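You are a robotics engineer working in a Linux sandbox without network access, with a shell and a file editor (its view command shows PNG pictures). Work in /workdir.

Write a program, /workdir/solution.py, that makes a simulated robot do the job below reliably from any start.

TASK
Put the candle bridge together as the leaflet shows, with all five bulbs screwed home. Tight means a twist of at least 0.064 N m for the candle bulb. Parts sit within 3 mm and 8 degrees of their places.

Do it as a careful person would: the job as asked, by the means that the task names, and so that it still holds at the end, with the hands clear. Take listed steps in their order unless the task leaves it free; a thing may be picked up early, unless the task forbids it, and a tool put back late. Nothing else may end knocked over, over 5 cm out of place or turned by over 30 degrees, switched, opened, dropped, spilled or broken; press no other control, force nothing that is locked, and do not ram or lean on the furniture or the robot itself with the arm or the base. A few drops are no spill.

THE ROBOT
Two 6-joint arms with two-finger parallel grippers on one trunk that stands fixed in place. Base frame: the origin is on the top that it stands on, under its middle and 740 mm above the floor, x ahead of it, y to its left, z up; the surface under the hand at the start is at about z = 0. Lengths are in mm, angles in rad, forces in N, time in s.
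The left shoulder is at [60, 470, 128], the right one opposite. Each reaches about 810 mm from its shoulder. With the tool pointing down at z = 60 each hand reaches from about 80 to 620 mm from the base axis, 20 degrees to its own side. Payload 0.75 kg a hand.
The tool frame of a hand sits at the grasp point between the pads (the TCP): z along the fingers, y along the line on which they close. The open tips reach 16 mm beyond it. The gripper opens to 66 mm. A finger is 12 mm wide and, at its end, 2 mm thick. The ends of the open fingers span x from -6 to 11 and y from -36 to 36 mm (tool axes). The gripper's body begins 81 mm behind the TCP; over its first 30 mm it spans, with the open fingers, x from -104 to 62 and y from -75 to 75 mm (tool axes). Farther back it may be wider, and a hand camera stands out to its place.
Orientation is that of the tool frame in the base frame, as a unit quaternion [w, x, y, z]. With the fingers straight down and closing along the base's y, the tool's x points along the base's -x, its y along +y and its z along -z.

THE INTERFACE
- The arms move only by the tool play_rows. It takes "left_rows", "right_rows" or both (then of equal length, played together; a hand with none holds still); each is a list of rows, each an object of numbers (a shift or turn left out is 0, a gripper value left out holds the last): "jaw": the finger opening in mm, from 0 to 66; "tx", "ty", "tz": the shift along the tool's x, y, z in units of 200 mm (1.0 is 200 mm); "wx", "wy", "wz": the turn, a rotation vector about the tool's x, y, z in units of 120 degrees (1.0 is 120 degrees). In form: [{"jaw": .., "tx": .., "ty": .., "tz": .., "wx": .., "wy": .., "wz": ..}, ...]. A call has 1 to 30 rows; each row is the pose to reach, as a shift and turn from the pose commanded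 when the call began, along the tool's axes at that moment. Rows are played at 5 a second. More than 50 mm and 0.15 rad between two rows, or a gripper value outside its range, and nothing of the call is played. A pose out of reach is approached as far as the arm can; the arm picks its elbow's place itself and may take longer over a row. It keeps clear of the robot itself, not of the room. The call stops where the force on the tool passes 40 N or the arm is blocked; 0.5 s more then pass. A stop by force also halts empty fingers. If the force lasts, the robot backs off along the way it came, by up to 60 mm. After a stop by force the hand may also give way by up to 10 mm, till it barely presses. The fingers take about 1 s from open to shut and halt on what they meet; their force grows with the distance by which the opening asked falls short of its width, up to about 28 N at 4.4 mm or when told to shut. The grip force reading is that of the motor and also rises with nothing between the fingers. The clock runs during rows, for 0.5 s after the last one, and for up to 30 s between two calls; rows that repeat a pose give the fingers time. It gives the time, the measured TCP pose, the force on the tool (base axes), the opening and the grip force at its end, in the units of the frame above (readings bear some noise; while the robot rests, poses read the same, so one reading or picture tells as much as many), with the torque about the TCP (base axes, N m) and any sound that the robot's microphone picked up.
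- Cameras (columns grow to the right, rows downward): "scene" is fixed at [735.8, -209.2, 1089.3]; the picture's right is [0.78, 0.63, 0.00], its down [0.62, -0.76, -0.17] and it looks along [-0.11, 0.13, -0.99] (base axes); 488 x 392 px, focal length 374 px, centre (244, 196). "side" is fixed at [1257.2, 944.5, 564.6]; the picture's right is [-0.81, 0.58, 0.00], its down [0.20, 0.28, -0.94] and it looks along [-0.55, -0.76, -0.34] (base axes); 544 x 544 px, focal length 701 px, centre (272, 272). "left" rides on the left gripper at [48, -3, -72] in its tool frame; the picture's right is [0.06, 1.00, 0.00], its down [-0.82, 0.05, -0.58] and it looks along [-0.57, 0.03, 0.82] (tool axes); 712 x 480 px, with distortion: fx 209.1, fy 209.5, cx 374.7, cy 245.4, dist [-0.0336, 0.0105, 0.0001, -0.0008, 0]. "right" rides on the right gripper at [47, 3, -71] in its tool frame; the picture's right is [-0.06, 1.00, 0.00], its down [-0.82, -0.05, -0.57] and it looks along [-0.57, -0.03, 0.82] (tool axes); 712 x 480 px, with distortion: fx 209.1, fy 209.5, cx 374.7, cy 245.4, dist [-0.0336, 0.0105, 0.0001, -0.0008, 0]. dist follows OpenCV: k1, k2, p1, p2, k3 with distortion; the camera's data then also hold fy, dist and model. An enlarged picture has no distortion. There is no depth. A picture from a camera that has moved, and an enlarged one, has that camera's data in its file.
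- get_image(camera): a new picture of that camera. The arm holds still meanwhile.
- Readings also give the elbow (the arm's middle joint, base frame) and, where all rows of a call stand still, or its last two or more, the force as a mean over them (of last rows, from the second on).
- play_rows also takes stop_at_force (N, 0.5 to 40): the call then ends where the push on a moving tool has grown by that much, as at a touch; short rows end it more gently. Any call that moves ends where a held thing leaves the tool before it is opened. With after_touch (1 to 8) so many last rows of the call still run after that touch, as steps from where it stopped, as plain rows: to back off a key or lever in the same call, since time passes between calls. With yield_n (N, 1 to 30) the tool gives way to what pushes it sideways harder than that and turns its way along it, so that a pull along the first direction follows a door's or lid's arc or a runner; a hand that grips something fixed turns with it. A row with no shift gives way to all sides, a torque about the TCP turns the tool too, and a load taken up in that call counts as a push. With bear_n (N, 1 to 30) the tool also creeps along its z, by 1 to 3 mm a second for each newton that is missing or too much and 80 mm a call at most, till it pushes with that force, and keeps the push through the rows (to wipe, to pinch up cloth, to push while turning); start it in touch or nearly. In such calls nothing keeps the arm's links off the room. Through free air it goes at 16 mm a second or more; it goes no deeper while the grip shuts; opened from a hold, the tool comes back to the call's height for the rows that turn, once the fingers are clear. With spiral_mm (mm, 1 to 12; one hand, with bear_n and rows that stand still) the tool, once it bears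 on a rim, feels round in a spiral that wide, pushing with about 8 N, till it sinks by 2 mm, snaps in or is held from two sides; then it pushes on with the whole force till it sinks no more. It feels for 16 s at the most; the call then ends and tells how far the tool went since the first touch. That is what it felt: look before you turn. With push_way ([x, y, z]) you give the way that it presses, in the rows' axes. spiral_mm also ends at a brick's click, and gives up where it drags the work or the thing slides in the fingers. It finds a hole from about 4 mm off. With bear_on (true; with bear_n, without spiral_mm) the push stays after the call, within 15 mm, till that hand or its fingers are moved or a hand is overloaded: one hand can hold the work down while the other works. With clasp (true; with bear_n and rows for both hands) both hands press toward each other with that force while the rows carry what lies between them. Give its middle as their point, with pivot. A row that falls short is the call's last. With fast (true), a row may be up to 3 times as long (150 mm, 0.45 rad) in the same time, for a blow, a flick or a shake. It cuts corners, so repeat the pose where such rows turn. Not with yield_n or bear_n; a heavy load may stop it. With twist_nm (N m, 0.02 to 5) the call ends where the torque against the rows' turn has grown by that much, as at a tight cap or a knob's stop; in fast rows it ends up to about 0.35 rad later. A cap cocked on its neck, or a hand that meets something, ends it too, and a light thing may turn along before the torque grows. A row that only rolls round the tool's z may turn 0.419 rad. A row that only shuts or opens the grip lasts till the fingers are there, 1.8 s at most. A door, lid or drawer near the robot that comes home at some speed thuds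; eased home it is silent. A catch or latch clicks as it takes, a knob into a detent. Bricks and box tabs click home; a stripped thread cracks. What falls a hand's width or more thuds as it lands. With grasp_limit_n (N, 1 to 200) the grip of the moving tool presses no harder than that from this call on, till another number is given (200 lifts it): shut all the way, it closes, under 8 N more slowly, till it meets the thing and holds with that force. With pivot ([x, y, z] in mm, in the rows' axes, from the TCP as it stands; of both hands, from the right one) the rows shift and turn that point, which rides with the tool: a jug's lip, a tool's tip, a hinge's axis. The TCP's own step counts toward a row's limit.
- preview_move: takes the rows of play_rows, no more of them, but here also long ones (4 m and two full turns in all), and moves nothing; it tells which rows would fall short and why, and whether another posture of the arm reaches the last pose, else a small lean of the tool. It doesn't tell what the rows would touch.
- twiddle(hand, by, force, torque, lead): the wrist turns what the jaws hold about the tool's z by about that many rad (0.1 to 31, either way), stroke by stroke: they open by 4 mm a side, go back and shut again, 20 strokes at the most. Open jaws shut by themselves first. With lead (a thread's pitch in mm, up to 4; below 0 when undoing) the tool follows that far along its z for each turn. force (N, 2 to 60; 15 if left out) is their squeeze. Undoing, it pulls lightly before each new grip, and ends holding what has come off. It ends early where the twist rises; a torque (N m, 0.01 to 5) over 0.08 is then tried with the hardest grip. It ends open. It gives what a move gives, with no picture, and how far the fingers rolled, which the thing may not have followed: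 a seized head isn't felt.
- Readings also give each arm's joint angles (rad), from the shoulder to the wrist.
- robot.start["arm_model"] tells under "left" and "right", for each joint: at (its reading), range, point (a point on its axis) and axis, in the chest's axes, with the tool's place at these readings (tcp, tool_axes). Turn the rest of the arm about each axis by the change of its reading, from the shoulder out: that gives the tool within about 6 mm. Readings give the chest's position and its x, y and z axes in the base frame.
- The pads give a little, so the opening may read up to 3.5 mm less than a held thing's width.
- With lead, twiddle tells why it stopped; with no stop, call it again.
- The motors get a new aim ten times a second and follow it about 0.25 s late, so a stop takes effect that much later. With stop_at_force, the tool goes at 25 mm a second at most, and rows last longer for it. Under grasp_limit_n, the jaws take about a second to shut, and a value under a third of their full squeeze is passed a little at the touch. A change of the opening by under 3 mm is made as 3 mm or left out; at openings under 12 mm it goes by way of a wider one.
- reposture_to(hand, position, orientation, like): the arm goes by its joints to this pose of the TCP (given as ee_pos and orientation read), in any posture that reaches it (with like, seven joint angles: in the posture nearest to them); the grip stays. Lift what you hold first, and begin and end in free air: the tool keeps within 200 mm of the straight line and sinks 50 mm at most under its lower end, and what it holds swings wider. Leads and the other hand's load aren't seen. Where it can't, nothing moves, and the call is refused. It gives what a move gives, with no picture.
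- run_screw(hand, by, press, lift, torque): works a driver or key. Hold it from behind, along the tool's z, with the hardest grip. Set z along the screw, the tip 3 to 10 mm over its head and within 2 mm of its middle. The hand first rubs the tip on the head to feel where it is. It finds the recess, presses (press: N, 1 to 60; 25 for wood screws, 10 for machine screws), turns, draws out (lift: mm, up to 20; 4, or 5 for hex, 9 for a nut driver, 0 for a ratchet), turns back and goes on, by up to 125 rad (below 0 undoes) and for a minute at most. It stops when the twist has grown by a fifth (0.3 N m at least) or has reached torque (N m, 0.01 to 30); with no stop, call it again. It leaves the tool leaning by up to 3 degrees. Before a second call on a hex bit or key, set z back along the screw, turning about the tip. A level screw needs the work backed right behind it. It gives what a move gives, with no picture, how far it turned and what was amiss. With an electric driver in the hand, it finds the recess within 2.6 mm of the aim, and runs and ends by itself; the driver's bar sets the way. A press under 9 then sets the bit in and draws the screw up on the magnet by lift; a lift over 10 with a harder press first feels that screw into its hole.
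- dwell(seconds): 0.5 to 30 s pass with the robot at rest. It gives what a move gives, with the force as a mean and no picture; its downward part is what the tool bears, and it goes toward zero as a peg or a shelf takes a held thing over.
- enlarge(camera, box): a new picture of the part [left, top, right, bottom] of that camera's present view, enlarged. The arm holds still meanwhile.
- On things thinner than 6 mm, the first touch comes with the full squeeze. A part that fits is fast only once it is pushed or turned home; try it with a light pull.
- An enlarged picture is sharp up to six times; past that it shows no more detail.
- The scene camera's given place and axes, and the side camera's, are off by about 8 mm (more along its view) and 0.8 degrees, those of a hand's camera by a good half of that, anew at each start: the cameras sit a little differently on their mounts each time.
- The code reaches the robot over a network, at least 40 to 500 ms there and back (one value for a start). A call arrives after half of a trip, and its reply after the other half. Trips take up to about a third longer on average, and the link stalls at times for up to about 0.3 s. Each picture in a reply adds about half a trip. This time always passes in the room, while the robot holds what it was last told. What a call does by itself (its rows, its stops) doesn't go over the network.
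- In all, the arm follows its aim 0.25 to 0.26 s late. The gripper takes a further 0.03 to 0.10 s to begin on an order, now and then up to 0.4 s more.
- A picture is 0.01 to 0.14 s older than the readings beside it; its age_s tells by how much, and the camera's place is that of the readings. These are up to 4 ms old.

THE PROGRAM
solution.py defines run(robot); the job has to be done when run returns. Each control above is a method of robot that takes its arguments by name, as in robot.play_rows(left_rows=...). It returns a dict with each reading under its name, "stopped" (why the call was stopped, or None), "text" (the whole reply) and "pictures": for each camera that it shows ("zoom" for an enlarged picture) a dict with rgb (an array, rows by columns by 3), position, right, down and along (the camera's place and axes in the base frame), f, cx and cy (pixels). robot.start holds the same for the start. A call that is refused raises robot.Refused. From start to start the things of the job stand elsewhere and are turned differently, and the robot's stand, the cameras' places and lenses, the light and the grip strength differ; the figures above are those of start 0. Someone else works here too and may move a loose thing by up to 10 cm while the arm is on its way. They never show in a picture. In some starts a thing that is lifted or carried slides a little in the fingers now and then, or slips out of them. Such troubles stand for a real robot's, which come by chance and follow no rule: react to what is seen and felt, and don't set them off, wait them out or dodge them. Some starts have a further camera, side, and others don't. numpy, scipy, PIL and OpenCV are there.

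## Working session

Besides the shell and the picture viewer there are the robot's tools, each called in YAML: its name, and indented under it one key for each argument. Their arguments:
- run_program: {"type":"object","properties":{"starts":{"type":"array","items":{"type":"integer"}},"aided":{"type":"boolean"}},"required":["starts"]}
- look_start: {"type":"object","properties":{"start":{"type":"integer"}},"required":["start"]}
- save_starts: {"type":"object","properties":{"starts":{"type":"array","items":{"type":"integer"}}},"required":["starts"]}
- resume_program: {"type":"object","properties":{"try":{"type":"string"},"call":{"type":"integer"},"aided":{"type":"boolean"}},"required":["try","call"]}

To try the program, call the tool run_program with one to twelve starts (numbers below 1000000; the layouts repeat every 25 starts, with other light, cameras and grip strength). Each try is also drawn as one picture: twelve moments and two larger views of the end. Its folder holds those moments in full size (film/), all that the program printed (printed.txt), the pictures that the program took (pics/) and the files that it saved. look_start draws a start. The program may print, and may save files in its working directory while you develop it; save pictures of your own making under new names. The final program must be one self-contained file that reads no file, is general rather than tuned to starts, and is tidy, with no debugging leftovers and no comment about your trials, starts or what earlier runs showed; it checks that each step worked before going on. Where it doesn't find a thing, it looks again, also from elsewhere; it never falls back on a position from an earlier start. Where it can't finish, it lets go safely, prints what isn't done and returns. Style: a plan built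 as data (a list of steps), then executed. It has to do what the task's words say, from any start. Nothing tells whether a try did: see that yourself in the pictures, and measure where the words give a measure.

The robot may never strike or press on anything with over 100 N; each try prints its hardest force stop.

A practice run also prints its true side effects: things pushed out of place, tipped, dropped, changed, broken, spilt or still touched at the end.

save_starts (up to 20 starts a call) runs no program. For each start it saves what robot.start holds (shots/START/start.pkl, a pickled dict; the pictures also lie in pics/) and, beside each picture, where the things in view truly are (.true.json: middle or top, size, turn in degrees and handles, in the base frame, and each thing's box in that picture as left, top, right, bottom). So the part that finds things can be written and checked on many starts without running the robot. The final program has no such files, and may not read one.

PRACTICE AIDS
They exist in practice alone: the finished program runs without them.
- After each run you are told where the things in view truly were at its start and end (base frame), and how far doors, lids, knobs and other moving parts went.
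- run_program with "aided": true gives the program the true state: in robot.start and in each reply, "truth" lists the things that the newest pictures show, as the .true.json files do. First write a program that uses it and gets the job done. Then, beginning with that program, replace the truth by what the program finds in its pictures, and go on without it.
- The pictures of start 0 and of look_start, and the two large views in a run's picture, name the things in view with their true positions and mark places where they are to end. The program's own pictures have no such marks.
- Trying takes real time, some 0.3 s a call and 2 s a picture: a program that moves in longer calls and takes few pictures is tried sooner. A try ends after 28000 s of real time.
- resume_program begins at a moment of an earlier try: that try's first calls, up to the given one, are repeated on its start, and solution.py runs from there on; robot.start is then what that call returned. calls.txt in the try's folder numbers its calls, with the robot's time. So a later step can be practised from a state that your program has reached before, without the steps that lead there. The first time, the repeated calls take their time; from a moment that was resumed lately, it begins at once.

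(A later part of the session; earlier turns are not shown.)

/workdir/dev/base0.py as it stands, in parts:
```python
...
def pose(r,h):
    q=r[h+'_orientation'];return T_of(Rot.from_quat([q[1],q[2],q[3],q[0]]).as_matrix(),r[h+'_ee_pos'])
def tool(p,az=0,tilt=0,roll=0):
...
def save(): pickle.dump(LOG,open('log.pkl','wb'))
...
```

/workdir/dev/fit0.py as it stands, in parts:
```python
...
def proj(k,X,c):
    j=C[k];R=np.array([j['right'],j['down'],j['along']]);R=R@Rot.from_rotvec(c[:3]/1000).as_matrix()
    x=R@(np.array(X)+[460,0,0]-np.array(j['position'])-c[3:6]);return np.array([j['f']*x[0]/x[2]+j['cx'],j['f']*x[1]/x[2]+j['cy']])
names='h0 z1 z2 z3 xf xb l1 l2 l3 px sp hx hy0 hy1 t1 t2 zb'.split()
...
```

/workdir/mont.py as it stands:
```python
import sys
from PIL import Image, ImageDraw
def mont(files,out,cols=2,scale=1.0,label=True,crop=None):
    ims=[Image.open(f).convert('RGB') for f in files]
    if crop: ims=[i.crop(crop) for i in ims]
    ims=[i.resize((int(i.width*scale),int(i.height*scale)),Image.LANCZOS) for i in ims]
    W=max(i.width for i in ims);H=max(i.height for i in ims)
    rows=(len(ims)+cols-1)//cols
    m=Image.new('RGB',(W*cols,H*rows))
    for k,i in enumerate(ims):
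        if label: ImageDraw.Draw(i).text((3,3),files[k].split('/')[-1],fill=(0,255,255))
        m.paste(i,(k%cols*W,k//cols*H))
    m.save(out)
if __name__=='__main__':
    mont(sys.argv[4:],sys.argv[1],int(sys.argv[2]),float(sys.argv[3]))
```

run_program:
  starts: [0,6,8]

```text
start 0: the program ran to its end; ended at 347 s after 112 calls; force stops 0; side effects: none; picture: runs/007_start0/film.png
truly, at the start (base frame, mm): candle bridge middle [460.0, 0.0, 79.0], turned 90.0 degrees; drip cup middle [662.0, -250.0, 15.0], turned 31.0 degrees; candle sleeve middle [343.0, -444.0, 10.0], turned 150.0 degrees; drip cup middle [584.0, -248.0, 14.0], turned 147.0 degrees; candle sleeve middle [579.0, -375.0, 42.0], turned 90.0 degrees; drip cup middle [515.0, -300.0, 18.0], turned 90.0 degrees; candle sleeve middle [480.0, -230.0, 28.0], turned -3.0 degrees; drip cup middle [423.0, -284.0, 18.0], turned -152.0 degrees; candle sleeve middle [423.0, -350.0, 42.0], turned 176.0 degrees; drip cup middle [309.0, -228.0, 6.0], turned -8.0 degrees; candle sleeve middle [314.0, -366.0, 30.0], turned 178.0 degrees; wooden tree middle [582.0, 207.0, 24.0], turned 65.0 degrees; wooden tree middle [561.0, 294.0, 32.0], turned 88.0 degrees; wooden tree middle [532.0, 209.0, 9.0], turned -2.0 degrees; wooden tree middle [601.0, 244.0, 24.0], turned -101.0 degrees; candle bulb middle [642.0, 209.0, 9.0], turned 1.0 degrees
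truly, at the end (base frame, mm): candle bridge middle [460.0, 0.0, 79.0], turned 90.0 degrees; drip cup middle [662.0, -250.0, 15.0], turned 31.0 degrees; candle sleeve middle [343.0, -444.0, 10.0], turned 150.0 degrees; drip cup middle [584.0, -248.0, 14.0], turned 147.0 degrees; candle sleeve middle [579.0, -375.0, 42.0], turned 90.0 degrees; drip cup middle [515.0, -300.0, 18.0], turned 90.0 degrees; candle sleeve middle [480.0, -230.0, 28.0], turned -3.0 degrees; drip cup middle [423.0, -284.0, 18.0], turned -152.0 degrees; candle sleeve middle [423.0, -350.0, 42.0], turned 176.0 degrees; drip cup middle [309.0, -228.0, 6.0], turned -8.0 degrees; candle sleeve middle [314.0, -366.0, 30.0], turned 178.0 degrees; wooden tree middle [582.0, 207.0, 24.0], turned 65.0 degrees; wooden tree middle [561.0, 294.0, 32.0], turned 88.0 degrees; wooden tree middle [532.0, 209.0, 9.0], turned -2.0 degrees; wooden tree middle [601.0, 244.0, 24.0], turned -101.0 degrees; candle bulb middle [642.0, 209.0, 9.0], turned 1.0 degrees

start 6: the program ran to its end; ended at 315 s after 112 calls; force stops 0; side effects: none; picture: runs/007_start6/film.png
truly, at the start (base frame, mm): candle bridge middle [460.0, 0.0, 79.0], turned 90.0 degrees; drip cup middle [688.0, -309.0, 12.0], turned 176.0 degrees; candle sleeve middle [591.0, -462.0, 10.0], turned 174.0 degrees; drip cup middle [578.0, -263.0, 18.0], turned 73.0 degrees; candle sleeve middle [579.0, -375.0, 42.0], turned 90.0 degrees; drip cup middle [515.0, -300.0, 18.0], turned 90.0 degrees; candle sleeve middle [488.0, -376.0, 42.0], turned -68.0 degrees; drip cup middle [451.0, -300.0, 18.0], turned 90.0 degrees; candle sleeve middle [493.0, -229.0, 27.0], turned 118.0 degrees; drip cup middle [340.0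, -318.0, 12.0], turned 28.0 degrees; candle sleeve middle [302.0, -257.0, 30.0], turned 175.0 degrees; wooden tree middle [596.0, 217.0, 24.0], turned -118.0 degrees; wooden tree middle [547.0, 290.0, 32.0], turned 90.0 degrees; wooden tree middle [483.0, 290.0, 32.0], turned 90.0 degrees; wooden tree middle [427.0, 245.0, 24.0], turned -84.0 degrees; candle bulb middle [645.0, 408.0, 28.0], turned 3.0 degrees
truly, at the end (base frame, mm): candle bridge middle [460.0, 0.0, 79.0], turned 90.0 degrees; drip cup middle [688.0, -309.0, 12.0], turned 176.0 degrees; candle sleeve middle [591.0, -462.0, 10.0], turned 174.0 degrees; drip cup middle [578.0, -263.0, 18.0], turned 73.0 degrees; candle sleeve middle [579.0, -375.0, 42.0], turned 90.0 degrees; drip cup middle [515.0, -300.0, 18.0], turned 90.0 degrees; candle sleeve middle [488.0, -376.0, 42.0], turned -68.0 degrees; drip cup middle [451.0, -300.0, 18.0], turned 90.0 degrees; candle sleeve middle [493.0, -229.0, 27.0], turned 118.0 degrees; drip cup middle [340.0, -318.0, 12.0], turned 28.0 degrees; candle sleeve middle [302.0, -257.0, 30.0], turned 175.0 degrees; wooden tree middle [596.0, 217.0, 24.0], turned -118.0 degrees; wooden tree middle [547.0, 290.0, 32.0], turned 90.0 degrees; wooden tree middle [483.0, 290.0, 32.0], turned 90.0 degrees; wooden tree middle [427.0, 245.0, 24.0], turned -84.0 degrees; candle bulb middle [645.0, 408.0, 28.0], turned 3.0 degrees

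start 8: the program ran to its end; ended at 323 s after 112 calls; force stops 0; side effects: none; picture: runs/007_start8/film.png
truly, at the start (base frame, mm): candle bridge middle [460.0, 0.0, 79.0], turned 90.0 degrees; drip cup middle [659.0, -261.0, 18.0], turned 159.0 degrees; candle sleeve middle [724.0, -399.0, 10.0], turned 84.0 degrees; drip cup middle [593.0, -320.0, 18.0], turned -163.0 degrees; candle sleeve middle [579.0, -375.0, 42.0], turned 90.0 degrees; drip cup middle [515.0, -300.0, 18.0], turned 90.0 degrees; candle sleeve middle [401.0, -301.0, 42.0], turned -85.0 degrees; drip cup middle [451.0, -300.0, 18.0], turned 90.0 degrees; candle sleeve middle [508.0, -233.0, 29.0], turned -147.0 degrees; drip cup middle [346.0, -297.0, 13.0], turned -23.0 degrees; candle sleeve middle [302.0, -349.0, 30.0], turned 89.0 degrees; wooden tree middle [598.0, 214.0, 24.0], turned 64.0 degrees; wooden tree middle [547.0, 305.0, 32.0], turned 90.0 degrees; wooden tree middle [483.0, 305.0, 32.0], turned 90.0 degrees; wooden tree middle [553.0, 241.0, 24.0], turned 119.0 degrees; candle bulb middle [653.0, 258.0, 28.0], turned 87.0 degrees
truly, at the end (base frame, mm): candle bridge middle [460.0, 0.0, 79.0], turned 90.0 degrees; drip cup middle [659.0, -261.0, 18.0], turned 159.0 degrees; candle sleeve middle [724.0, -399.0, 10.0], turned 84.0 degrees; drip cup middle [593.0, -320.0, 18.0], turned -163.0 degrees; candle sleeve middle [579.0, -375.0, 42.0], turned 90.0 degrees; drip cup middle [515.0, -300.0, 18.0], turned 90.0 degrees; candle sleeve middle [401.0, -301.0, 42.0], turned -85.0 degrees; drip cup middle [451.0, -300.0, 18.0], turned 90.0 degrees; candle sleeve middle [508.0, -233.0, 29.0], turned -147.0 degrees; drip cup middle [346.0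, -297.0, 13.0], turned -23.0 degrees; candle sleeve middle [302.0, -349.0, 30.0], turned 89.0 degrees; wooden tree middle [598.0, 214.0, 24.0], turned 64.0 degrees; wooden tree middle [547.0, 305.0, 32.0], turned 90.0 degrees; wooden tree middle [483.0, 305.0, 32.0], turned 90.0 degrees; wooden tree middle [553.0, 241.0, 24.0], turned 119.0 degrees; candle bulb middle [653.0, 258.0, 28.0], turned 87.0 degrees
```

```bash
cd /workdir; ls runs; tail -n2 runs/00[789]*/calls.txt
```

```text
003_start4
004_start0
005_start0
006_start0
007_start0
007_start6
007_start8
==> runs/007_start0/calls.txt <==
111 342.4 s enlarge
112 346.9 s play_rows

==> runs/007_start6/calls.txt <==
111 310.9 s enlarge
112 315.1 s play_rows

==> runs/007_start8/calls.txt <==
111 318.6 s enlarge
112 322.8 s play_rows
```

```bash
cd /workdir; ls -l --time-style=full-iso runs/007*/log.pkl runs/007*/solution.py solution.py | awk '{print $5,$7,$9}'; df -h /workdir | tail -1; python3 mont.py m.png 4 0.62 $(ls runs/007_start6/pics/*_zoom.png | awk 'NR%4==1' | head -12)
```

```text
45321215 07:07:42.806243724 runs/007_start0/log.pkl
4457 07:03:49.490068279 runs/007_start0/solution.py
45321173 07:07:25.246244512 runs/007_start6/log.pkl
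4457 07:03:49.749811249 runs/007_start6/solution.py
45321162 07:07:28.002244389 runs/007_start8/log.pkl
4457 07:03:49.930759531 runs/007_start8/solution.py
4457 07:03:23.401979933 solution.py
/dev/vda        252G  1.8G   80G   3% /
```

View /workdir/m.png

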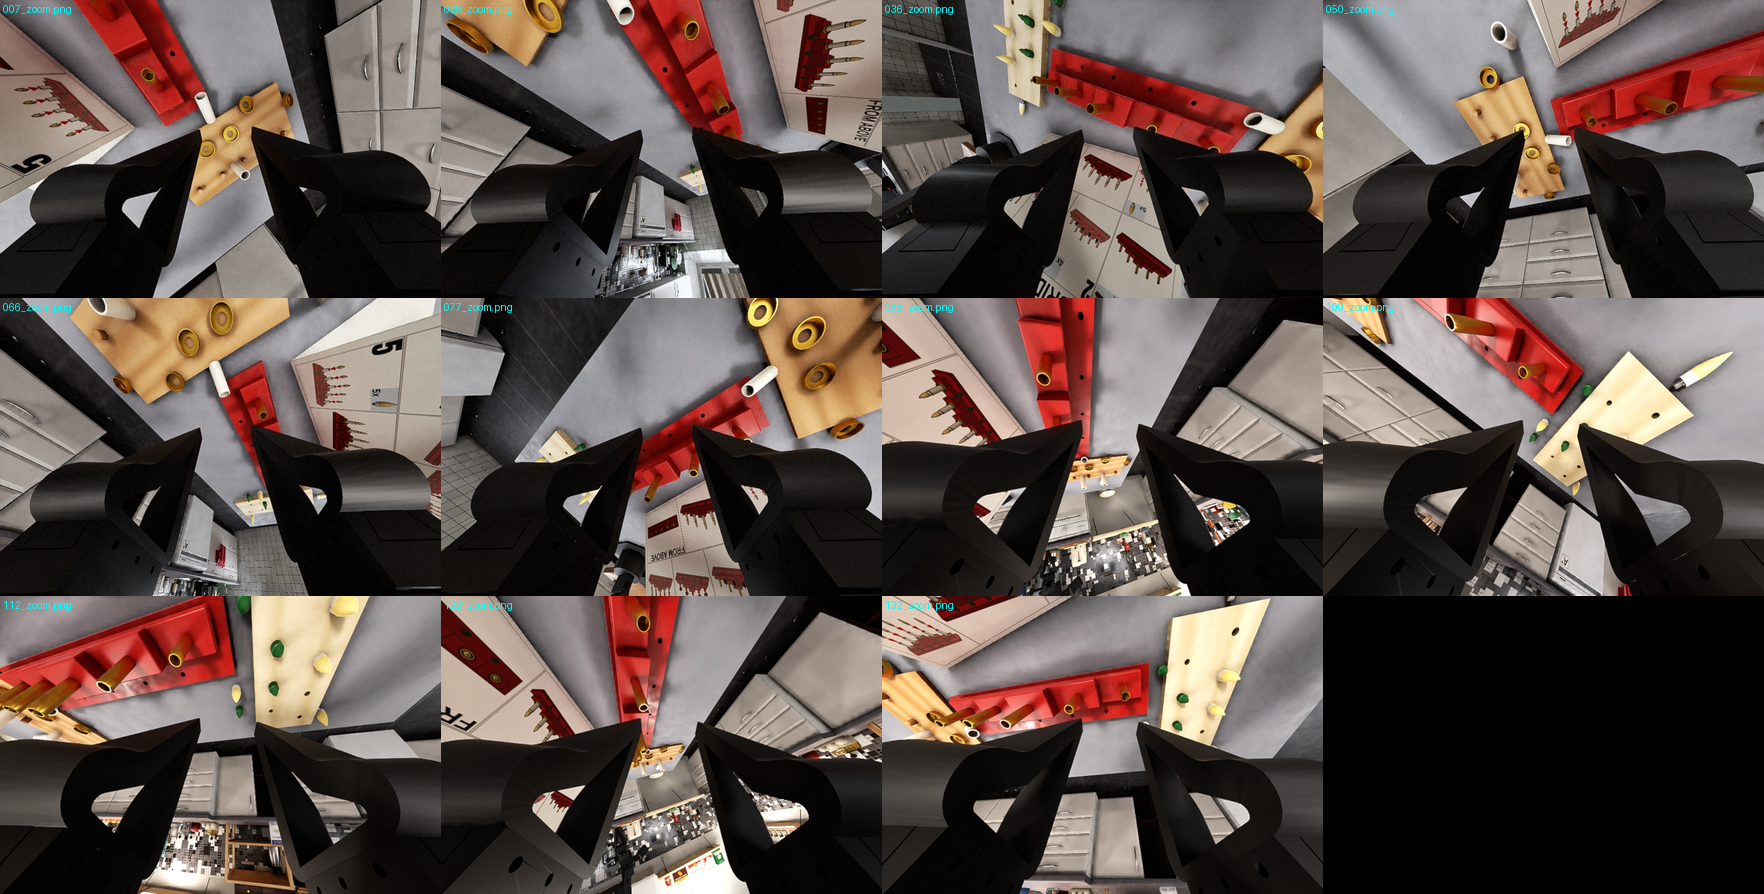

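```bash
mkdir -p /workdir/src; cd /workdir; cat > src/a_geom.py <<'E'
import itertools

import cv2
import numpy as np
from scipy.spatial import ConvexHull
from scipy.spatial.transform import Rotation

cv2.setNumThreads(1)

# Lengths are in mm and angles in rad; a pose is a 4 x 4 matrix.
UP = np.array([0.0, 0.0, 1.0])
DEG = np.pi / 180


# ---------------------------------------------------------------- geometry

def unit(v):
    v = np.asarray(v, float)
    return v / (np.linalg.norm(v, axis=-1, keepdims=True) + 1e-12)


def dist(a, b=0.0):
    return float(np.linalg.norm(np.subtract(a, b)))


def angle_between(a, b):
    return float(np.arccos(np.clip(unit(a) @ unit(b), -1, 1)))


def turn(vector):
    return cv2.Rodrigues(np.asarray(vector, float).reshape(3, 1))[0]


def turn_vector(R):
    return Rotation.from_matrix(R).as_rotvec()


def rot_y(a):
    c, s = np.cos(a), np.sin(a)
    return np.array([[c, 0, s], [0, 1, 0], [-s, 0, c]])


def rot_z(a):
    c, s = np.cos(a), np.sin(a)
    return np.array([[c, -s, 0], [s, c, 0], [0, 0, 1]])


def pose(R=None, p=(0, 0, 0)):
    T = np.eye(4)
    if R is not None:
        T[:3, :3] = R
    T[:3, 3] = p
    return T


def inverse(T):
    return pose(T[:3, :3].T, -T[:3, :3].T @ T[:3, 3])


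def apply(T, X):
    return np.asarray(X, float) @ T[:3, :3].T + T[:3, 3]


def shifted(T, by):
    return pose(T[:3, :3], T[:3, 3] + by)


def nudged(T, twist, about=None):
    """T shifted by twist[:3] and turned by twist[3:] about a point (its own origin if none)."""
    about = T[:3, 3] if about is None else about
    R = turn(twist[3:])
    return pose(R @ T[:3, :3], about + R @ (T[:3, 3] - about) + twist[:3])


def twist_between(A, B):
    return np.r_[B[:3, 3] - A[:3, 3], turn_vector(B[:3, :3] @ A[:3, :3].T)]


def axis_pose(p, axis):
    """A pose at p whose z is the axis and whose x is level."""
    z = unit(axis)
    x = unit(np.cross(UP, z)) if abs(z[2]) < 0.9999 else unit(np.cross([0, 1, 0], z))
    return pose(np.c_[x, np.cross(z, x), z], p)


def turn_onto(a, b):
    """The least rotation vector that takes direction a to direction b."""
    return unit(np.cross(a, b)) * angle_between(a, b)


# ---------------------------------------------------------------- shapes

RED, BRASS, GREEN, WHITE, GLASS, WOOD, DARK, PLAIN = range(8)


class Block:
    """A box between two corners."""

    def __init__(self, low, high, paint, foot_edges=True):
        self.low, self.high = np.array(low, float), np.array(high, float)
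        self.paint, self.foot_edges = paint, foot_edges
        self.centre, self.half = (self.low + self.high) / 2, (self.high - self.low) / 2
        self.radius = dist(self.half)
        self.corners = self.centre + self.half * np.array(list(itertools.product((-1, 1), repeat=3)))

    def clearance(self, X):
        d = np.abs(X - self.centre) - self.half
        return np.linalg.norm(np.maximum(d, 0), axis=-1) + np.minimum(d.max(-1), 0)

    def hides(self, eye, X):
        ray = X - eye
        ray = np.where(np.abs(ray) < 1e-9, 1e-9, ray)
        a, b = (self.low + 0.3 - eye) / ray, (self.high - 0.3 - eye) / ray
        enter, leave = np.minimum(a, b).max(1), np.maximum(a, b).min(1)
        return (enter < leave) & (enter < 1) & (leave > 0)

    def outline(self, eye, step):
        """Points on the edges that face the eye: place, tangent, a direction off the body, paint."""
        out = []
        for k in range(3):
            i, j = (k + 1) % 3, (k + 2) % 3
            n = max(2, int(2 * self.half[k] / step))
            along = ((np.arange(n) + 0.5) / n * 2 - 1) * (self.half[k] - 1)
            for si, sj in itertools.product((-1, 1), repeat=2):
                off = np.zeros(3)
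                off[i], off[j] = si, sj
                middle = self.centre + off * self.half
                if (off * (eye - middle)).max() <= 0 or (off[2] < 0 and not self.foot_edges):
                    continue
                row = np.zeros((n, 10))
                row[:, :3], row[:, 3 + k], row[:, 6:9], row[:, 9] = middle, 1, off, self.paint
                row[:, k] += along
                out.append(row)
        return np.vstack(out)


class Lathe:
    """A turned body; the profile runs anticlockwise in (radius, height): (r, h, paint to the next, crease)."""

    CELL = 0.25
    RIM = 30.0

    def __init__(self, profile):
        self.profile = np.array(profile, float)
        rh = self.profile[:, :2]
        self.run = np.roll(rh, -1, 0) - rh
        self.normal = unit(np.c_[self.run[:, 1], -self.run[:, 0]])
        self.r, self.bottom, self.top = rh[:, 0].max(), rh[:, 1].min(), rh[:, 1].max()
        self.centre = np.array([0, 0, (self.bottom + self.top) / 2])
        self.radius = float(np.hypot(self.r, (self.top - self.bottom) / 2))
        ring = np.exp(1j * np.arange(12) * np.pi / 6)
        self.corners = np.array([(r * z.real, r * z.imag, h) for r, h in rh for z in ring])
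        grid = np.stack(np.meshgrid(np.arange(0, self.r + self.RIM, self.CELL),
                                    np.arange(self.bottom - self.RIM, self.top + self.RIM, self.CELL),
                                    indexing='ij'), -1)
        gap, inside = np.full(grid.shape[:2], np.inf), np.zeros(grid.shape[:2], bool)
        for a, run in zip(rh, self.run):
            if a[0] == 0 and run[0] == 0:
                continue
            d = grid - a
            t = np.clip(d @ run / (run @ run), 0, 1)
            gap = np.minimum(gap, np.linalg.norm(d - t[..., None] * run, axis=-1))
            if run[1]:
                spans = (d[..., 1] >= 0) != (d[..., 1] >= run[1])
                inside ^= spans & (d[..., 0] < d[..., 1] * run[0] / run[1])
        self.field = np.where(inside, -gap, gap).astype(np.float32)

    def clearance(self, X):
        i = np.hypot(X[..., 0], X[..., 1]) / self.CELL + 0.5
        j = (X[..., 2] - self.bottom + self.RIM) / self.CELL + 0.5
        rows, cols = self.field.shape
        return self.field[np.minimum(i, rows - 1).astype(int), np.clip(j, 0, cols - 1).astype(int)]

    def hides(self, eye, X):
        length = np.linalg.norm(X - eye, axis=1)
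        ray = (X - eye) / length[:, None]
        nearest = ray @ (self.centre - eye)
        chord = self.radius ** 2 - dist(self.centre, eye) ** 2 + nearest ** 2
        hidden = np.zeros(len(X), bool)
        k = np.nonzero(chord > 0)[0]
        if len(k):
            half = np.sqrt(chord[k])
            start, end = nearest[k] - half, np.minimum(nearest[k] + half, length[k] - 0.5)
            t = start[:, None] + (end - start)[:, None] * np.linspace(0, 1, 40)
            depth = self.clearance(eye + ray[k, None] * t[..., None]).min(1)
            hidden[k] = (depth < -0.3) & (end > start) & (end > 0)
        return hidden

    def outline(self, eye, step):
        """Points on the silhouette and the creases: place, tangent, a direction off the body, paint."""
        reach, bearing = np.hypot(eye[0], eye[1]) + 1e-9, np.arctan2(eye[1], eye[0])
        out = []
        for k, (r, h, paint, crease) in enumerate(self.profile):
            (dr, dh), (nr, nh) = self.run[k], self.normal[k]
            grazing = (nr * r - nh * (eye[2] - h)) / (nr * reach) if nr > 0.05 else 2
            if abs(grazing) < 1:
                n = max(1, int(np.hypot(dr, dh) / step))
                t = (np.arange(n) + 0.5) / n
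                for a in bearing + np.arccos(grazing) * np.array([-1, 1]):
                    c, s = np.cos(a), np.sin(a)
                    rest = np.tile([dr * c, dr * s, dh, nr * c, nr * s, nh, paint], (n, 1))
                    out.append(np.c_[(r + dr * t) * c, (r + dr * t) * s, h + dh * t, rest])
            if crease:
                n = max(12, int(2 * np.pi * r / step))
                a = bearing + (np.arange(n) + 0.5) * 2 * np.pi / n
                c, s, one = np.cos(a), np.sin(a), np.ones(n)
                before, after = (m[0] * (reach * np.cos(a - bearing) - r) + m[1] * (eye[2] - h) > 0
                                 for m in (self.normal[k - 1], self.normal[k]))
                mr, mh = self.normal[k - 1] + self.normal[k]
                paints = np.where(after, paint, self.profile[k - 1, 2])
                ring = np.c_[r * c, r * s, h * one, -s, c, 0 * one, mr * c, mr * s, mh * one, paints]
                out.append(ring[before | after])
        out = np.vstack(out)
        return out[~self.hides(eye, out[:, :3])]


class Bore:
    """The mouth of a hole in a level face."""

    def __init__(self, r):
        self.r = self.radius = r
        self.centre = np.zeros(3)

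    def clearance(self, X):
        return np.full(X.shape[:-1], np.inf)

    def hides(self, eye, X):
        return np.zeros(len(X), bool)

    def outline(self, eye, step):
        n = max(14, int(2 * np.pi * self.r / step))
        a = np.arange(n) * 2 * np.pi / n
        c, s, zero = np.cos(a), np.sin(a), np.zeros(n)
        return np.c_[self.r * c, self.r * s, zero, -s, c, zero, c, s, zero, zero + DARK]


class Hull:
    """The convex hull of some points."""

    def __init__(self, points):
        self.corners = np.array(points, float)
        self.planes = np.unique(ConvexHull(self.corners).equations.round(4), axis=0)
        self.centre = (self.corners.min(0) + self.corners.max(0)) / 2
        self.radius = np.linalg.norm(self.corners - self.centre, axis=1).max()

    def clearance(self, X):
        return (X @ self.planes[:, :3].T + self.planes[:, 3]).max(-1)

    def hides(self, eye, X):
        start, rate = self.planes[:, :3] @ eye + self.planes[:, 3], (X - eye) @ self.planes[:, :3].T
        t = -start / np.where(np.abs(rate) < 1e-9, 1e-9, rate)
        enter, leave = np.where(rate < 0, t, 0).max(1), np.where(rate >= 0, t, 1).min(1)
        return np.maximum(enter, 0) < np.minimum(leave, 1)


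def placed(solids, T):
    """Solids are (shape, pose) pairs."""
    return [(shape, T @ own) for shape, own in solids]


def clearance(solids, X):
    gap = np.full(X.shape[:-1], np.inf)
    for shape, T in solids:
        gap = np.minimum(gap, shape.clearance(apply(inverse(T), X)))
    return gap


def hidden(solids, eye, X):
    out = np.zeros(len(X), bool)
    if not len(X):
        return out
    rays = unit(X - eye)
    for shape, T in solids:
        centre = apply(T, shape.centre) - eye
        k = np.nonzero(~out & (centre @ centre - (rays @ centre) ** 2 < shape.radius ** 2))[0]
        if len(k):
            back = inverse(T)
            out[k] = shape.hides(apply(back, eye), apply(back, X[k]))
    return out

E
cat > src/b_models.py <<'E'

# ---------------------------------------------------------------- the things of the job

BASE_TOP = 20.0
STEP_TOPS = (44.0, 68.0, 92.0, 68.0, 44.0)
POST_HEIGHT = 65.0
POST_FEET = [np.array([-20.0, 82.5 * (k - 2), z]) for k, z in enumerate(STEP_TOPS)]
TREE_HOLES = [np.array([32.0, 82.5 * (k - 1.5), BASE_TOP]) for k in range(4)]

POST = Lathe([(0, 0, BRASS, 0), (7.25, 0, BRASS, 1), (7.25, 63, BRASS, 0), (6.0, 65, BRASS, 1), (5.0, 65, DARK, 1),
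              (4.5, 55, DARK, 0), (0, 55, DARK, 0)])
BRIDGE = ([(Block((-50, -220, 2), (50, 220, BASE_TOP), RED), pose())]
          + [(Block((-43, -half, top - 24), (3, half, top), RED), pose())
             for half, top in ((200, 44), (117.5, 68), (35, 92))]
          + [(POST, pose(p=p)) for p in POST_FEET]
          + [(Bore(4.5), pose(p=p)) for p in TREE_HOLES])

E
cat > src/c_vision.py <<'E'

# ---------------------------------------------------------------- pictures and edge fitting

def ramp(x, low, high):
    return np.clip((x - low) / (high - low), 0, 1)


def paint_likeness(rgb):
    """For white-balanced colours: how well each one suits each paint, from 0 to 1."""
    r, g, b = (rgb[..., k] + 6 for k in range(3))
    light, warm, yellow = (r + g + b) / 3, g / r, b / g
    red = ramp(warm, 0.72, 0.45) * ramp(yellow, 0.55, 0.8)
    return np.stack([
        red,
        ramp(b / r, 0.62, 0.4) * ramp(yellow, 0.9, 0.65) * ramp(warm, 0.25, 0.4),
        ramp(g / np.maximum(r, b), 1.1, 1.35),
        ramp(b / r, 0.65, 0.8) * ramp(warm, 1.25, 1.1) * ramp(light, 40, 80),
        ramp(yellow, 0.92, 0.78) * ramp(warm, 0.6, 0.72) * ramp(light, 40, 70),
        ramp(b / r, 0.9, 0.78) * ramp(warm, 0.45, 0.55),
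        ramp(light, 70, 35),
        np.full(r.shape, 0.7, np.float32)], -1)


class View:
    """A picture without distortion, with the pose of its camera (x right, y down, z along)."""

    def __init__(self, picture, T=None, balance=(1, 1, 1)):
        self.rgb = picture['rgb'].astype(np.float32) * np.float32(balance)
        self.height, self.width = self.rgb.shape[:2]
        self.f, self.middle = picture['f'], np.array([picture['cx'], picture['cy']]) - 0.5
        self.T = camera_pose(picture) if T is None else T
        self.blurs, self.maps = {}, {}

    @property
    def eye(self):
        return self.T[:3, 3]

    def project(self, X):
        local = apply(inverse(self.T), X)
        return local[..., :2] / np.maximum(local[..., 2:], 1e-3) * self.f + self.middle

    def rays(self, uv):
        xy = (np.asarray(uv, float) - self.middle) / self.f
        return np.concatenate([xy, np.ones(xy.shape[:-1] + (1,))], -1) @ self.T[:3, :3].T

    def on_level(self, uv, z):
        rays = self.rays(uv)
        return self.eye + rays * ((z - self.eye[2]) / rays[..., 2:])

    def contains(self, uv, margin=3):
        return (uv >= margin).all(-1) & (uv[..., 0] < self.width - margin) & (uv[..., 1] < self.height - margin)

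    def slopes(self, X):
        """How the picture of each point moves as the point does: N x 2 x 3."""
        local = apply(inverse(self.T), X)
        J = np.zeros((len(X), 2, 3))
        J[:, 0, 0] = J[:, 1, 1] = 1
        J[:, :, 2] = -local[:, :2] / local[:, 2:]
        return J * (self.f / local[:, 2])[:, None, None] @ self.T[:3, :3].T

    def blurred(self, sigma):
        if sigma not in self.blurs:
            self.blurs[sigma] = cv2.GaussianBlur(self.rgb, (0, 0), sigma)
        return self.blurs[sigma]

    def edge_maps(self, shrink):
        """Edge strength in eight directions, and paint likeness, on a picture shrunk by a whole number."""
        if shrink not in self.maps:
            h, w = self.height // shrink, self.width // shrink
            small = cv2.resize(self.rgb[:h * shrink, :w * shrink], (w, h), interpolation=cv2.INTER_AREA)
            small = cv2.GaussianBlur(small, (0, 0), 0.6)
            tone = np.sqrt(small + 8)
            gx, gy = (cv2.Sobel(tone, -1, *d, scale=1 / 8) for d in ((1, 0), (0, 1)))
            xx, xy, yy = (gx * gx).sum(-1), (gx * gy).sum(-1), (gy * gy).sum(-1)
            total = xx + yy + 1e-6
            strength = np.sqrt(total) / (np.sqrt(total) + 0.25 + cv2.blur(np.sqrt(total), (7, 7)))
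            edges = np.empty((8, h, w), np.float32)
            for k in range(8):
                c, s = np.cos(k * np.pi / 8), np.sin(k * np.pi / 8)
                share = (c * c * xx + 2 * c * s * xy + s * s * yy) / total
                edges[k] = strength * share ** 4
            self.maps[shrink] = edges, paint_likeness(small)
        return self.maps[shrink]


def camera_pose(picture):
    u, _, vt = np.linalg.svd(np.c_[picture['right'], picture['down'], picture['along']])
    return pose(u @ vt, picture['position'])


class Outline:
    """The edges of some solids that a view shows, as points with normals in the picture."""

    def __init__(self, view, solids, screens=(), spacing=6.0):
        rows, owners = [np.zeros((0, 10))], [np.zeros(0, int)]
        for k, (shape, T) in enumerate(solids):
            eye = apply(inverse(T), view.eye)
            distance = max(dist(eye, shape.centre) - shape.radius / 2, 60)
            uv = view.project(apply(T, shape.centre))
            if distance > 2 * shape.radius and not view.contains(uv, -3 * view.f * shape.radius / distance):
                continue
            edge = shape.outline(eye, spacing * distance / view.f)
            edge[:, :3] = apply(T, edge[:, :3])
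            edge[:, 3:6], edge[:, 6:9] = edge[:, 3:6] @ T[:3, :3].T, edge[:, 6:9] @ T[:3, :3].T
            edge = edge[view.contains(view.project(edge[:, :3]), 5)]
            others = [s for j, s in enumerate(solids) if j != k]
            edge = edge[~hidden(others + list(screens), view.eye, edge[:, :3])]
            rows.append(edge)
            owners.append(np.full(len(edge), k))
        rows = np.vstack(rows)
        self.view, self.X, self.paint, self.owner = view, rows[:, :3], rows[:, 9].astype(int), np.concatenate(owners)
        self.uv, self.slopes = view.project(self.X), view.slopes(self.X)
        along = unit(np.einsum('nij,nj->ni', self.slopes, rows[:, 3:6]))
        normal = np.c_[-along[:, 1], along[:, 0]]
        outward = np.einsum('ni,nij,nj->n', normal, self.slopes, rows[:, 6:9])
        self.normal = normal * np.where(outward < 0, -1, 1)[:, None]

    def motion(self, about):
        """How each point moves in the picture with a twist of the solids about a point: N x 2 x 6."""
        return np.concatenate([self.slopes, np.cross((self.X - about)[:, None], self.slopes)], 2)

    def scores(self, shifts, shrink):
        """How well the outline lies on edges, for each of some guesses (guesses x N x 2 shifts in pixels)."""
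        edges, paints = self.view.edge_maps(shrink)
        h, w = edges.shape[1:]
        uv = (self.uv + shifts + 0.5) / shrink
        bins = np.round(np.arctan2(self.normal[:, 1], self.normal[:, 0]) * 8 / np.pi).astype(int) % 8
        inner = uv - 1.5 * self.normal
        u, v = np.clip(uv[..., 0], 0, w - 1).astype(int), np.clip(uv[..., 1], 0, h - 1).astype(int)
        iu, iv = np.clip(inner[..., 0], 0, w - 1).astype(int), np.clip(inner[..., 1], 0, h - 1).astype(int)
        return (edges[bins, v, u] * (0.25 + 0.75 * paints[iv, iu, self.paint])).mean(-1)

    def edges_near(self, reach, blur):
        """Edge candidates along each normal: their offsets in pixels and their worth (0 where there is none)."""
        side = int(np.ceil(2 * blur))
        steps = np.arange(-reach - side, reach + side + 1, dtype=np.float32)
        along = np.c_[-self.normal[:, 1], self.normal[:, 0]]
        strip = 0
        for slide in (-1.5, 0, 1.5):
            at = (self.uv + slide * along)[:, None] + steps[:, None] * self.normal[:, None]
            strip = strip + cv2.remap(self.view.blurred(blur), at.astype(np.float32), None, cv2.INTER_LINEAR,
                                      borderMode=cv2.BORDER_REPLICATE) / 3
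        n = 2 * reach + 1
        slope = np.linalg.norm(strip[:, 2:] - strip[:, :-2], axis=-1) / 2
        before, here, after = (slope[:, side - 1 + k:side - 1 + k + n] for k in (-1, 0, 1))
        offsets = steps[side:side + n] + np.clip((after - before) / (2 * (2 * here - before - after) + 1e-6), -0.5, 0.5)
        inner, outer = strip[:, :n], strip[:, 2 * side:]
        contrast = np.linalg.norm(np.sqrt(inner + 8) - np.sqrt(outer + 8), axis=-1)
        likeness = paint_likeness(inner)[np.arange(len(strip)), :, self.paint]
        worth = contrast ** 2 / (contrast ** 2 + 0.6) * (0.25 + 0.75 * likeness)
        worth *= np.sqrt(here / (here.max(1, keepdims=True) + 1e-6))
        return offsets, worth * ((here >= before) & (here > after))


class Fit:
    """A twist (about a point) that lays solids onto their edges, with its covariance and the share of edges found."""

    def __init__(self, twist, about, cov, found, count, information=None):
        self.twist, self.about, self.cov, self.found, self.count = twist, about, cov, found, count
        self.information = information

    def moved(self, T):
        return nudged(T, self.twist, self.about)


def spread_of(shift, angle):
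    """Twist directions scaled by their uncertainty, as columns; each argument is one number or three."""
    scale = np.r_[np.broadcast_to(shift, 3), np.broadcast_to(angle, 3)]
    return np.diag(scale)[:, scale > 0]


def search_edges(outline, about, spread, finest=1):
    """The best twist within the spread, by a coarse-to-fine random search; also its score."""
    rng = np.random.default_rng(0)
    motion = outline.motion(about) @ spread
    n = spread.shape[1]
    flat = motion.reshape(-1, n)
    sizes, axes = np.linalg.eigh(flat.T @ flat / len(motion))
    sizes = np.sqrt(np.maximum(sizes, 1e-9))
    motion = (motion @ axes).astype(np.float32)
    size = np.sqrt(np.prod(np.ptp(outline.uv, axis=0) + 1))
    shrink = int(np.clip(min(sizes.max() / 2, size / 14), finest, 8))
    guesses = rng.normal(size=(900, n)) * np.minimum(1, sizes / shrink) * 1.2
    guesses[0] = 0
    while True:
        for scatter in (1.0, 0.5):
            score = outline.scores(np.einsum('nik,gk->gni', motion, guesses.astype(np.float32)), shrink)
            order = np.argsort(-score * np.exp(-0.012 * (guesses ** 2).sum(1)))[:24]
            best, guesses = guesses[order], np.repeat(guesses[order], 12, 0)
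            guesses += rng.normal(size=guesses.shape) * np.minimum(0.6, scatter * shrink / sizes)
            guesses[::12] = best
        if shrink <= finest:
            return spread @ axes @ best[0], float(score[order[0]])
        shrink = max(finest, shrink // 2)


def fit_edges(views, solids, about, spread, screens=(), search=True, spacing=7.0, blur=1.0, coarse=2):
    """Fit solids, as one rigid body, to one or more views; spread holds the uncertain twists as columns."""
    twist, n = np.zeros(6), spread.shape[1]
    nothing = Fit(twist, about, spread @ spread.T, 0.0, 0, np.zeros((6, 6)))
    if search:
        outline = Outline(views[0], solids, screens, spacing * 1.4)
        if len(outline.X) < 8:
            return nothing
        twist, _ = search_edges(outline, about, spread, coarse)
    z = np.linalg.lstsq(spread, twist, rcond=None)[0]
    for reach, widths in ((7, (3.0, 2.0, 1.5)), (4, (1.4, 1.0, 0.8, 0.8))):
        moved = [(shape, nudged(T, spread @ z, about)) for shape, T in solids]
        outlines = [o for o in (Outline(v, moved, screens, spacing) for v in views) if len(o.X)]
        if sum(len(o.X) for o in outlines) < 8:
            return nothing
        centre = about + (spread @ z)[:3]
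        full = np.vstack([np.einsum('ni,nik->nk', o.normal, o.motion(centre)) for o in outlines])
        offsets, worth = (np.vstack(part) for part in zip(*(o.edges_near(reach, blur) for o in outlines)))
        J, step = full @ spread, np.zeros(n)
        for width in np.array(widths) * max(1.0, blur):
            share = worth * np.exp(-0.5 * ((offsets - (J @ step)[:, None]) / width) ** 2)
            total = share.sum(1)
            aim = (share * offsets).sum(1) / (total + 1e-9)
            weight = total / (total + 0.12) / width ** 2
            step = np.linalg.solve(J.T @ (J * weight[:, None]) + np.eye(n), J.T @ (weight * aim) - z)
        z = z + step
    information = full.T @ (full * weight[:, None])
    cov = spread @ np.linalg.inv(spread.T @ information @ spread + np.eye(n)) @ spread.T
    return Fit(spread @ z, about, cov, float((total / (total + 0.12)).mean()), len(total), information)

E
cat > dev/lib.py <<'E'
import glob,os,pickle,json,sys,time
os.environ['OPENBLAS_NUM_THREADS']='1'
exec(compile(''.join(open(f).read() for f in sorted(glob.glob('/workdir/src/*.py'))),'/workdir/dev/all_src.py','exec'))
open('/workdir/dev/all_src.py','w').write(''.join(open(f).read() for f in sorted(glob.glob('/workdir/src/*.py'))))
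np.set_printoptions(precision=2,suppress=True,linewidth=170)
from PIL import Image
def loadpic(f):
    j=json.load(open(f[:-4]+'.json'));j['rgb']=np.array(Image.open(f).convert('RGB'));return j
def draw(view,groups,scale=1,screens=(),text='',spacing=5):
    im=cv2.resize(np.clip(view.rgb,0,255).astype(np.uint8),None,fx=scale,fy=scale,interpolation=cv2.INTER_CUBIC if scale>=1 else cv2.INTER_AREA)
    for solids,col in groups:
        o=Outline(view,solids,screens,spacing/scale)
        for u in o.uv: cv2.circle(im,tuple(np.round(((u+.5)*scale-.5)*16).astype(int)),14,col,-1,cv2.LINE_AA,4)
    cv2.putText(im,text,(4,14),0,.5,(0,0,0),3);cv2.putText(im,text,(4,14),0,.5,(0,255,255),1)
    return im
def sheet(ims,cols,out='/workdir/m.png'):
    H=max(i.shape[0] for i in ims);W=max(i.shape[1] for i in ims);m=np.zeros((H*((len(ims)+cols-1)//cols),W*cols,3),np.uint8)
    for k,i in enumerate(ims): m[k//cols*H:k//cols*H+i.shape[0],k%cols*W:k%cols*W+i.shape[1]]=i
    Image.fromarray(m).save(out)
def readpose(r,h):
    q=r[h+'_orientation'];return pose(Rotation.from_quat([q[1],q[2],q[3],q[0]]).as_matrix(),r[h+'_ee_pos'])
E
cat > dev/a3.py <<'E'
from lib import *
def fingers(T,w):
    return [(Hull([(x,s*(w/2+y),z) for x,y,z in [(-8,-1,17),(13,-1,17),(-8,4,17),(13,4,17),(-25,-1,-75),(25,-1,-75),(-25,55,-70),(25,55,-70),(-20,60,-45),(22,60,-45)]]),T) for s in(-1,1)]
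B=placed(BRIDGE,pose(p=(460,0,0)))
for st in sys.argv[1:]:
    L=pickle.load(open(f'../runs/007_start{st}/log.pkl','rb'));ims=[];out=[];t0=time.time()
    for e in L:
        h=e['cam'];v=View(e['pic']);T0=v.T.copy();Tt=readpose(e['read'],h)
        for it in range(2):
            f=fit_edges([v],B,v.eye.copy(),spread_of(6,.05) if it==0 else spread_of(4,.02),fingers(v.T@inverse(T0)@Tt,40))
            v.T=inverse(f.moved(pose()))@v.T
        d=twist_between(T0,v.T);out.append(dict(h=h,read=e['read'],T0=T0,T=v.T,found=f.found,cov=f.cov,n=f.count))
        ims.append(draw(v,[(B,(0,255,255))],.6,fingers(v.T@inverse(T0)@Tt,40),'%d %.2f'%(len(ims),f.found))[:170])
        if st==sys.argv[1]: print(len(ims)-1,h,'%.2f'%f.found,f.count,d[:3],d[3:]/DEG,np.sqrt(np.diag(f.cov))[:3])
    print(time.time()-t0)
    pickle.dump(out,open(f'br{st}.pkl','wb'))
    if st==sys.argv[1]: sheet(ims[::2],4)
E
cd dev; python3 a3.py 6 0 8
```

```text
0 right 0.71 197 [ 5.62 -4.46 -0.53] [ 0.5   2.87 -1.94] [0.47 0.54 0.41]
1 right 0.72 357 [ 1.13 -6.74  2.25] [-0.13  3.08 -2.23] [0.54 0.37 0.45]
2 right 0.74 255 [ 2.6  -8.26  0.98] [-0.37  2.34 -1.53] [1.   1.18 0.38]
3 right 0.70 647 [ 1.97 -7.09  1.68] [-0.22  3.22 -1.63] [0.13 0.14 0.17]
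4 right 0.76 242 [-0.19 -6.15  2.33] [-0.3   3.14 -1.3 ] [0.3  0.38 0.36]
5 right 0.73 231 [ 0.26 -6.08 -0.61] [ 0.42  3.42 -1.05] [0.55 0.42 0.45]
6 right 0.70 154 [ 1.07 -5.45  1.45] [-0.58  2.18 -1.55] [1.19 1.19 0.63]
7 right 0.73 289 [ 5.23 -5.17  0.83] [ 0.46  3.16 -1.69] [0.44 0.57 0.4 ]
8 right 0.73 554 [ 7.3  -7.43 -0.04] [-0.54  3.47 -0.81] [0.33 0.31 0.25]
9 right 0.73 690 [ 1.97 -5.23  4.56] [-0.41  3.25 -1.47] [0.26 0.24 0.22]
10 right 0.78 484 [ 6.26 -7.12 -0.74] [-0.03  3.41 -0.92] [0.31 0.27 0.3 ]
11 right 0.78 298 [ 0.92 -6.59  1.67] [-0.59  3.31 -0.88] [0.22 0.26 0.37]
12 right 0.76 427 [ 3.65 -2.39  5.69] [-0.55  2.91 -1.68] [0.3  0.38 0.29]
13 right 0.75 275 [ 6.87 -6.23  1.39] [ 0.02  2.95 -1.81] [0.34 0.42 0.31]
14 right 0.75 633 [ 6.3  -8.4  -0.36] [-0.6   3.18 -1.2 ] [0.26 0.26 0.15]
15 right 0.71 571 [ 4.45 -3.25  4.98] [-0.9   2.9  -1.63] [0.22 0.26 0.21]
16 right 0.75 155 [-0.22 -6.83  3.16] [ 0.01  2.77 -1.52] [0.82 0.94 0.72]
17 right 0.76 529 [ 5.22 -7.8  -0.99] [ 0.    3.32 -1.1 ] [0.41 0.33 0.34]
18 right 0.74 235 [ 2.86 -3.69  2.34] [ 0.22  3.13 -1.33] [0.32 0.46 0.33]
19 right 0.74 312 [ 1.25 -6.8   7.02] [-0.63  2.68 -1.66] [0.44 0.56 0.35]
20 right 0.68 337 [ 0.78 -7.16  1.15] [-0.47  2.12 -1.73] [0.57 0.71 0.25]
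21 right 0.77 265 [ 0.38 -6.68  2.24] [-0.76  3.25 -1.05] [0.2  0.26 0.29]
22 left 0.69 366 [-1.35 -7.33 -0.27] [-0.26 -1.28  0.12] [0.61 0.42 0.62]
23 left 0.74 579 [ 1.16 -6.03  0.38] [-1.29 -1.27 -0.56] [0.18 0.2  0.2 ]
24 left 0.76 313 [-4.21 -8.31 -2.45] [-0.8  -1.78  0.38] [0.38 0.38 0.37]
25 left 0.78 318 [-2.2   0.26 -4.63] [-0.69 -2.08  0.64] [0.31 0.34 0.32]
26 left 0.75 422 [-0.38 -8.79 -4.47] [-0.91 -1.55  0.44] [0.27 0.38 0.32]
27 left 0.77 178 [-3.74  2.97 -2.78] [-1.08 -2.11  0.07] [0.52 0.6  0.49]
28 left 0.75 314 [ 2.3  -1.62 -1.38] [-0.43 -1.56  0.27] [0.32 0.45 0.29]
29 left 0.77 334 [-7.93 -5.84 -4.03] [-1.32 -1.97 -0.49] [0.42 0.52 0.33]
30 left 0.76 706 [ 1.22 -2.91 -0.67] [-1.16 -1.39  0.18] [0.23 0.2  0.18]
31 left 0.74 512 [-5.54 -8.13 -1.18] [-1.12 -1.59 -0.15] [0.22 0.21 0.22]
32 left 0.72 629 [ 2.76 -4.98 -1.22] [-0.72 -1.48 -0.22] [0.16 0.19 0.22]
33 left 0.69 582 [-2.98 -0.22 -1.54] [-1.6  -1.63  0.32] [0.31 0.31 0.22]
34 left 0.68 544 [-2.81 -0.19 -3.12] [-1.15 -1.84  0.18] [0.22 0.28 0.21]
35 left 0.74 335 [ 2.61 -6.46  2.29] [-0.04 -1.05  0.43] [0.54 0.69 0.53]
36 left 0.71 441 [-1.84 -9.43  1.59] [-0.49 -1.32  0.31] [0.29 0.27 0.37]
37 left 0.76 204 [-2.11  3.02 -3.83] [-0.74 -2.09  0.57] [0.5  0.5  0.46]
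38 left 0.69 735 [ 1.34 -5.04 -2.67] [-0.81 -1.47  0.28] [0.2  0.2  0.19]
39 left 0.71 383 [-1.21 -7.3  -3.38] [-0.83 -1.31  0.15] [0.35 0.39 0.27]
40 left 0.69 619 [ 0.76 -5.7  -4.24] [-0.83 -1.48  0.34] [0.28 0.26 0.25]
41 left 0.67 265 [-5.83  1.39 -1.68] [-1.08 -2.29 -0.29] [0.37 0.37 0.24]
42 left 0.75 549 [ 1.   -6.94  0.11] [-0.89 -1.4  -0.13] [0.26 0.25 0.24]
43 left 0.70 564 [ 1.41 -6.7  -0.4 ] [-1.14 -1.34 -0.4 ] [0.16 0.18 0.23]
5.926954746246338
5.4670569896698
5.587583541870117
```

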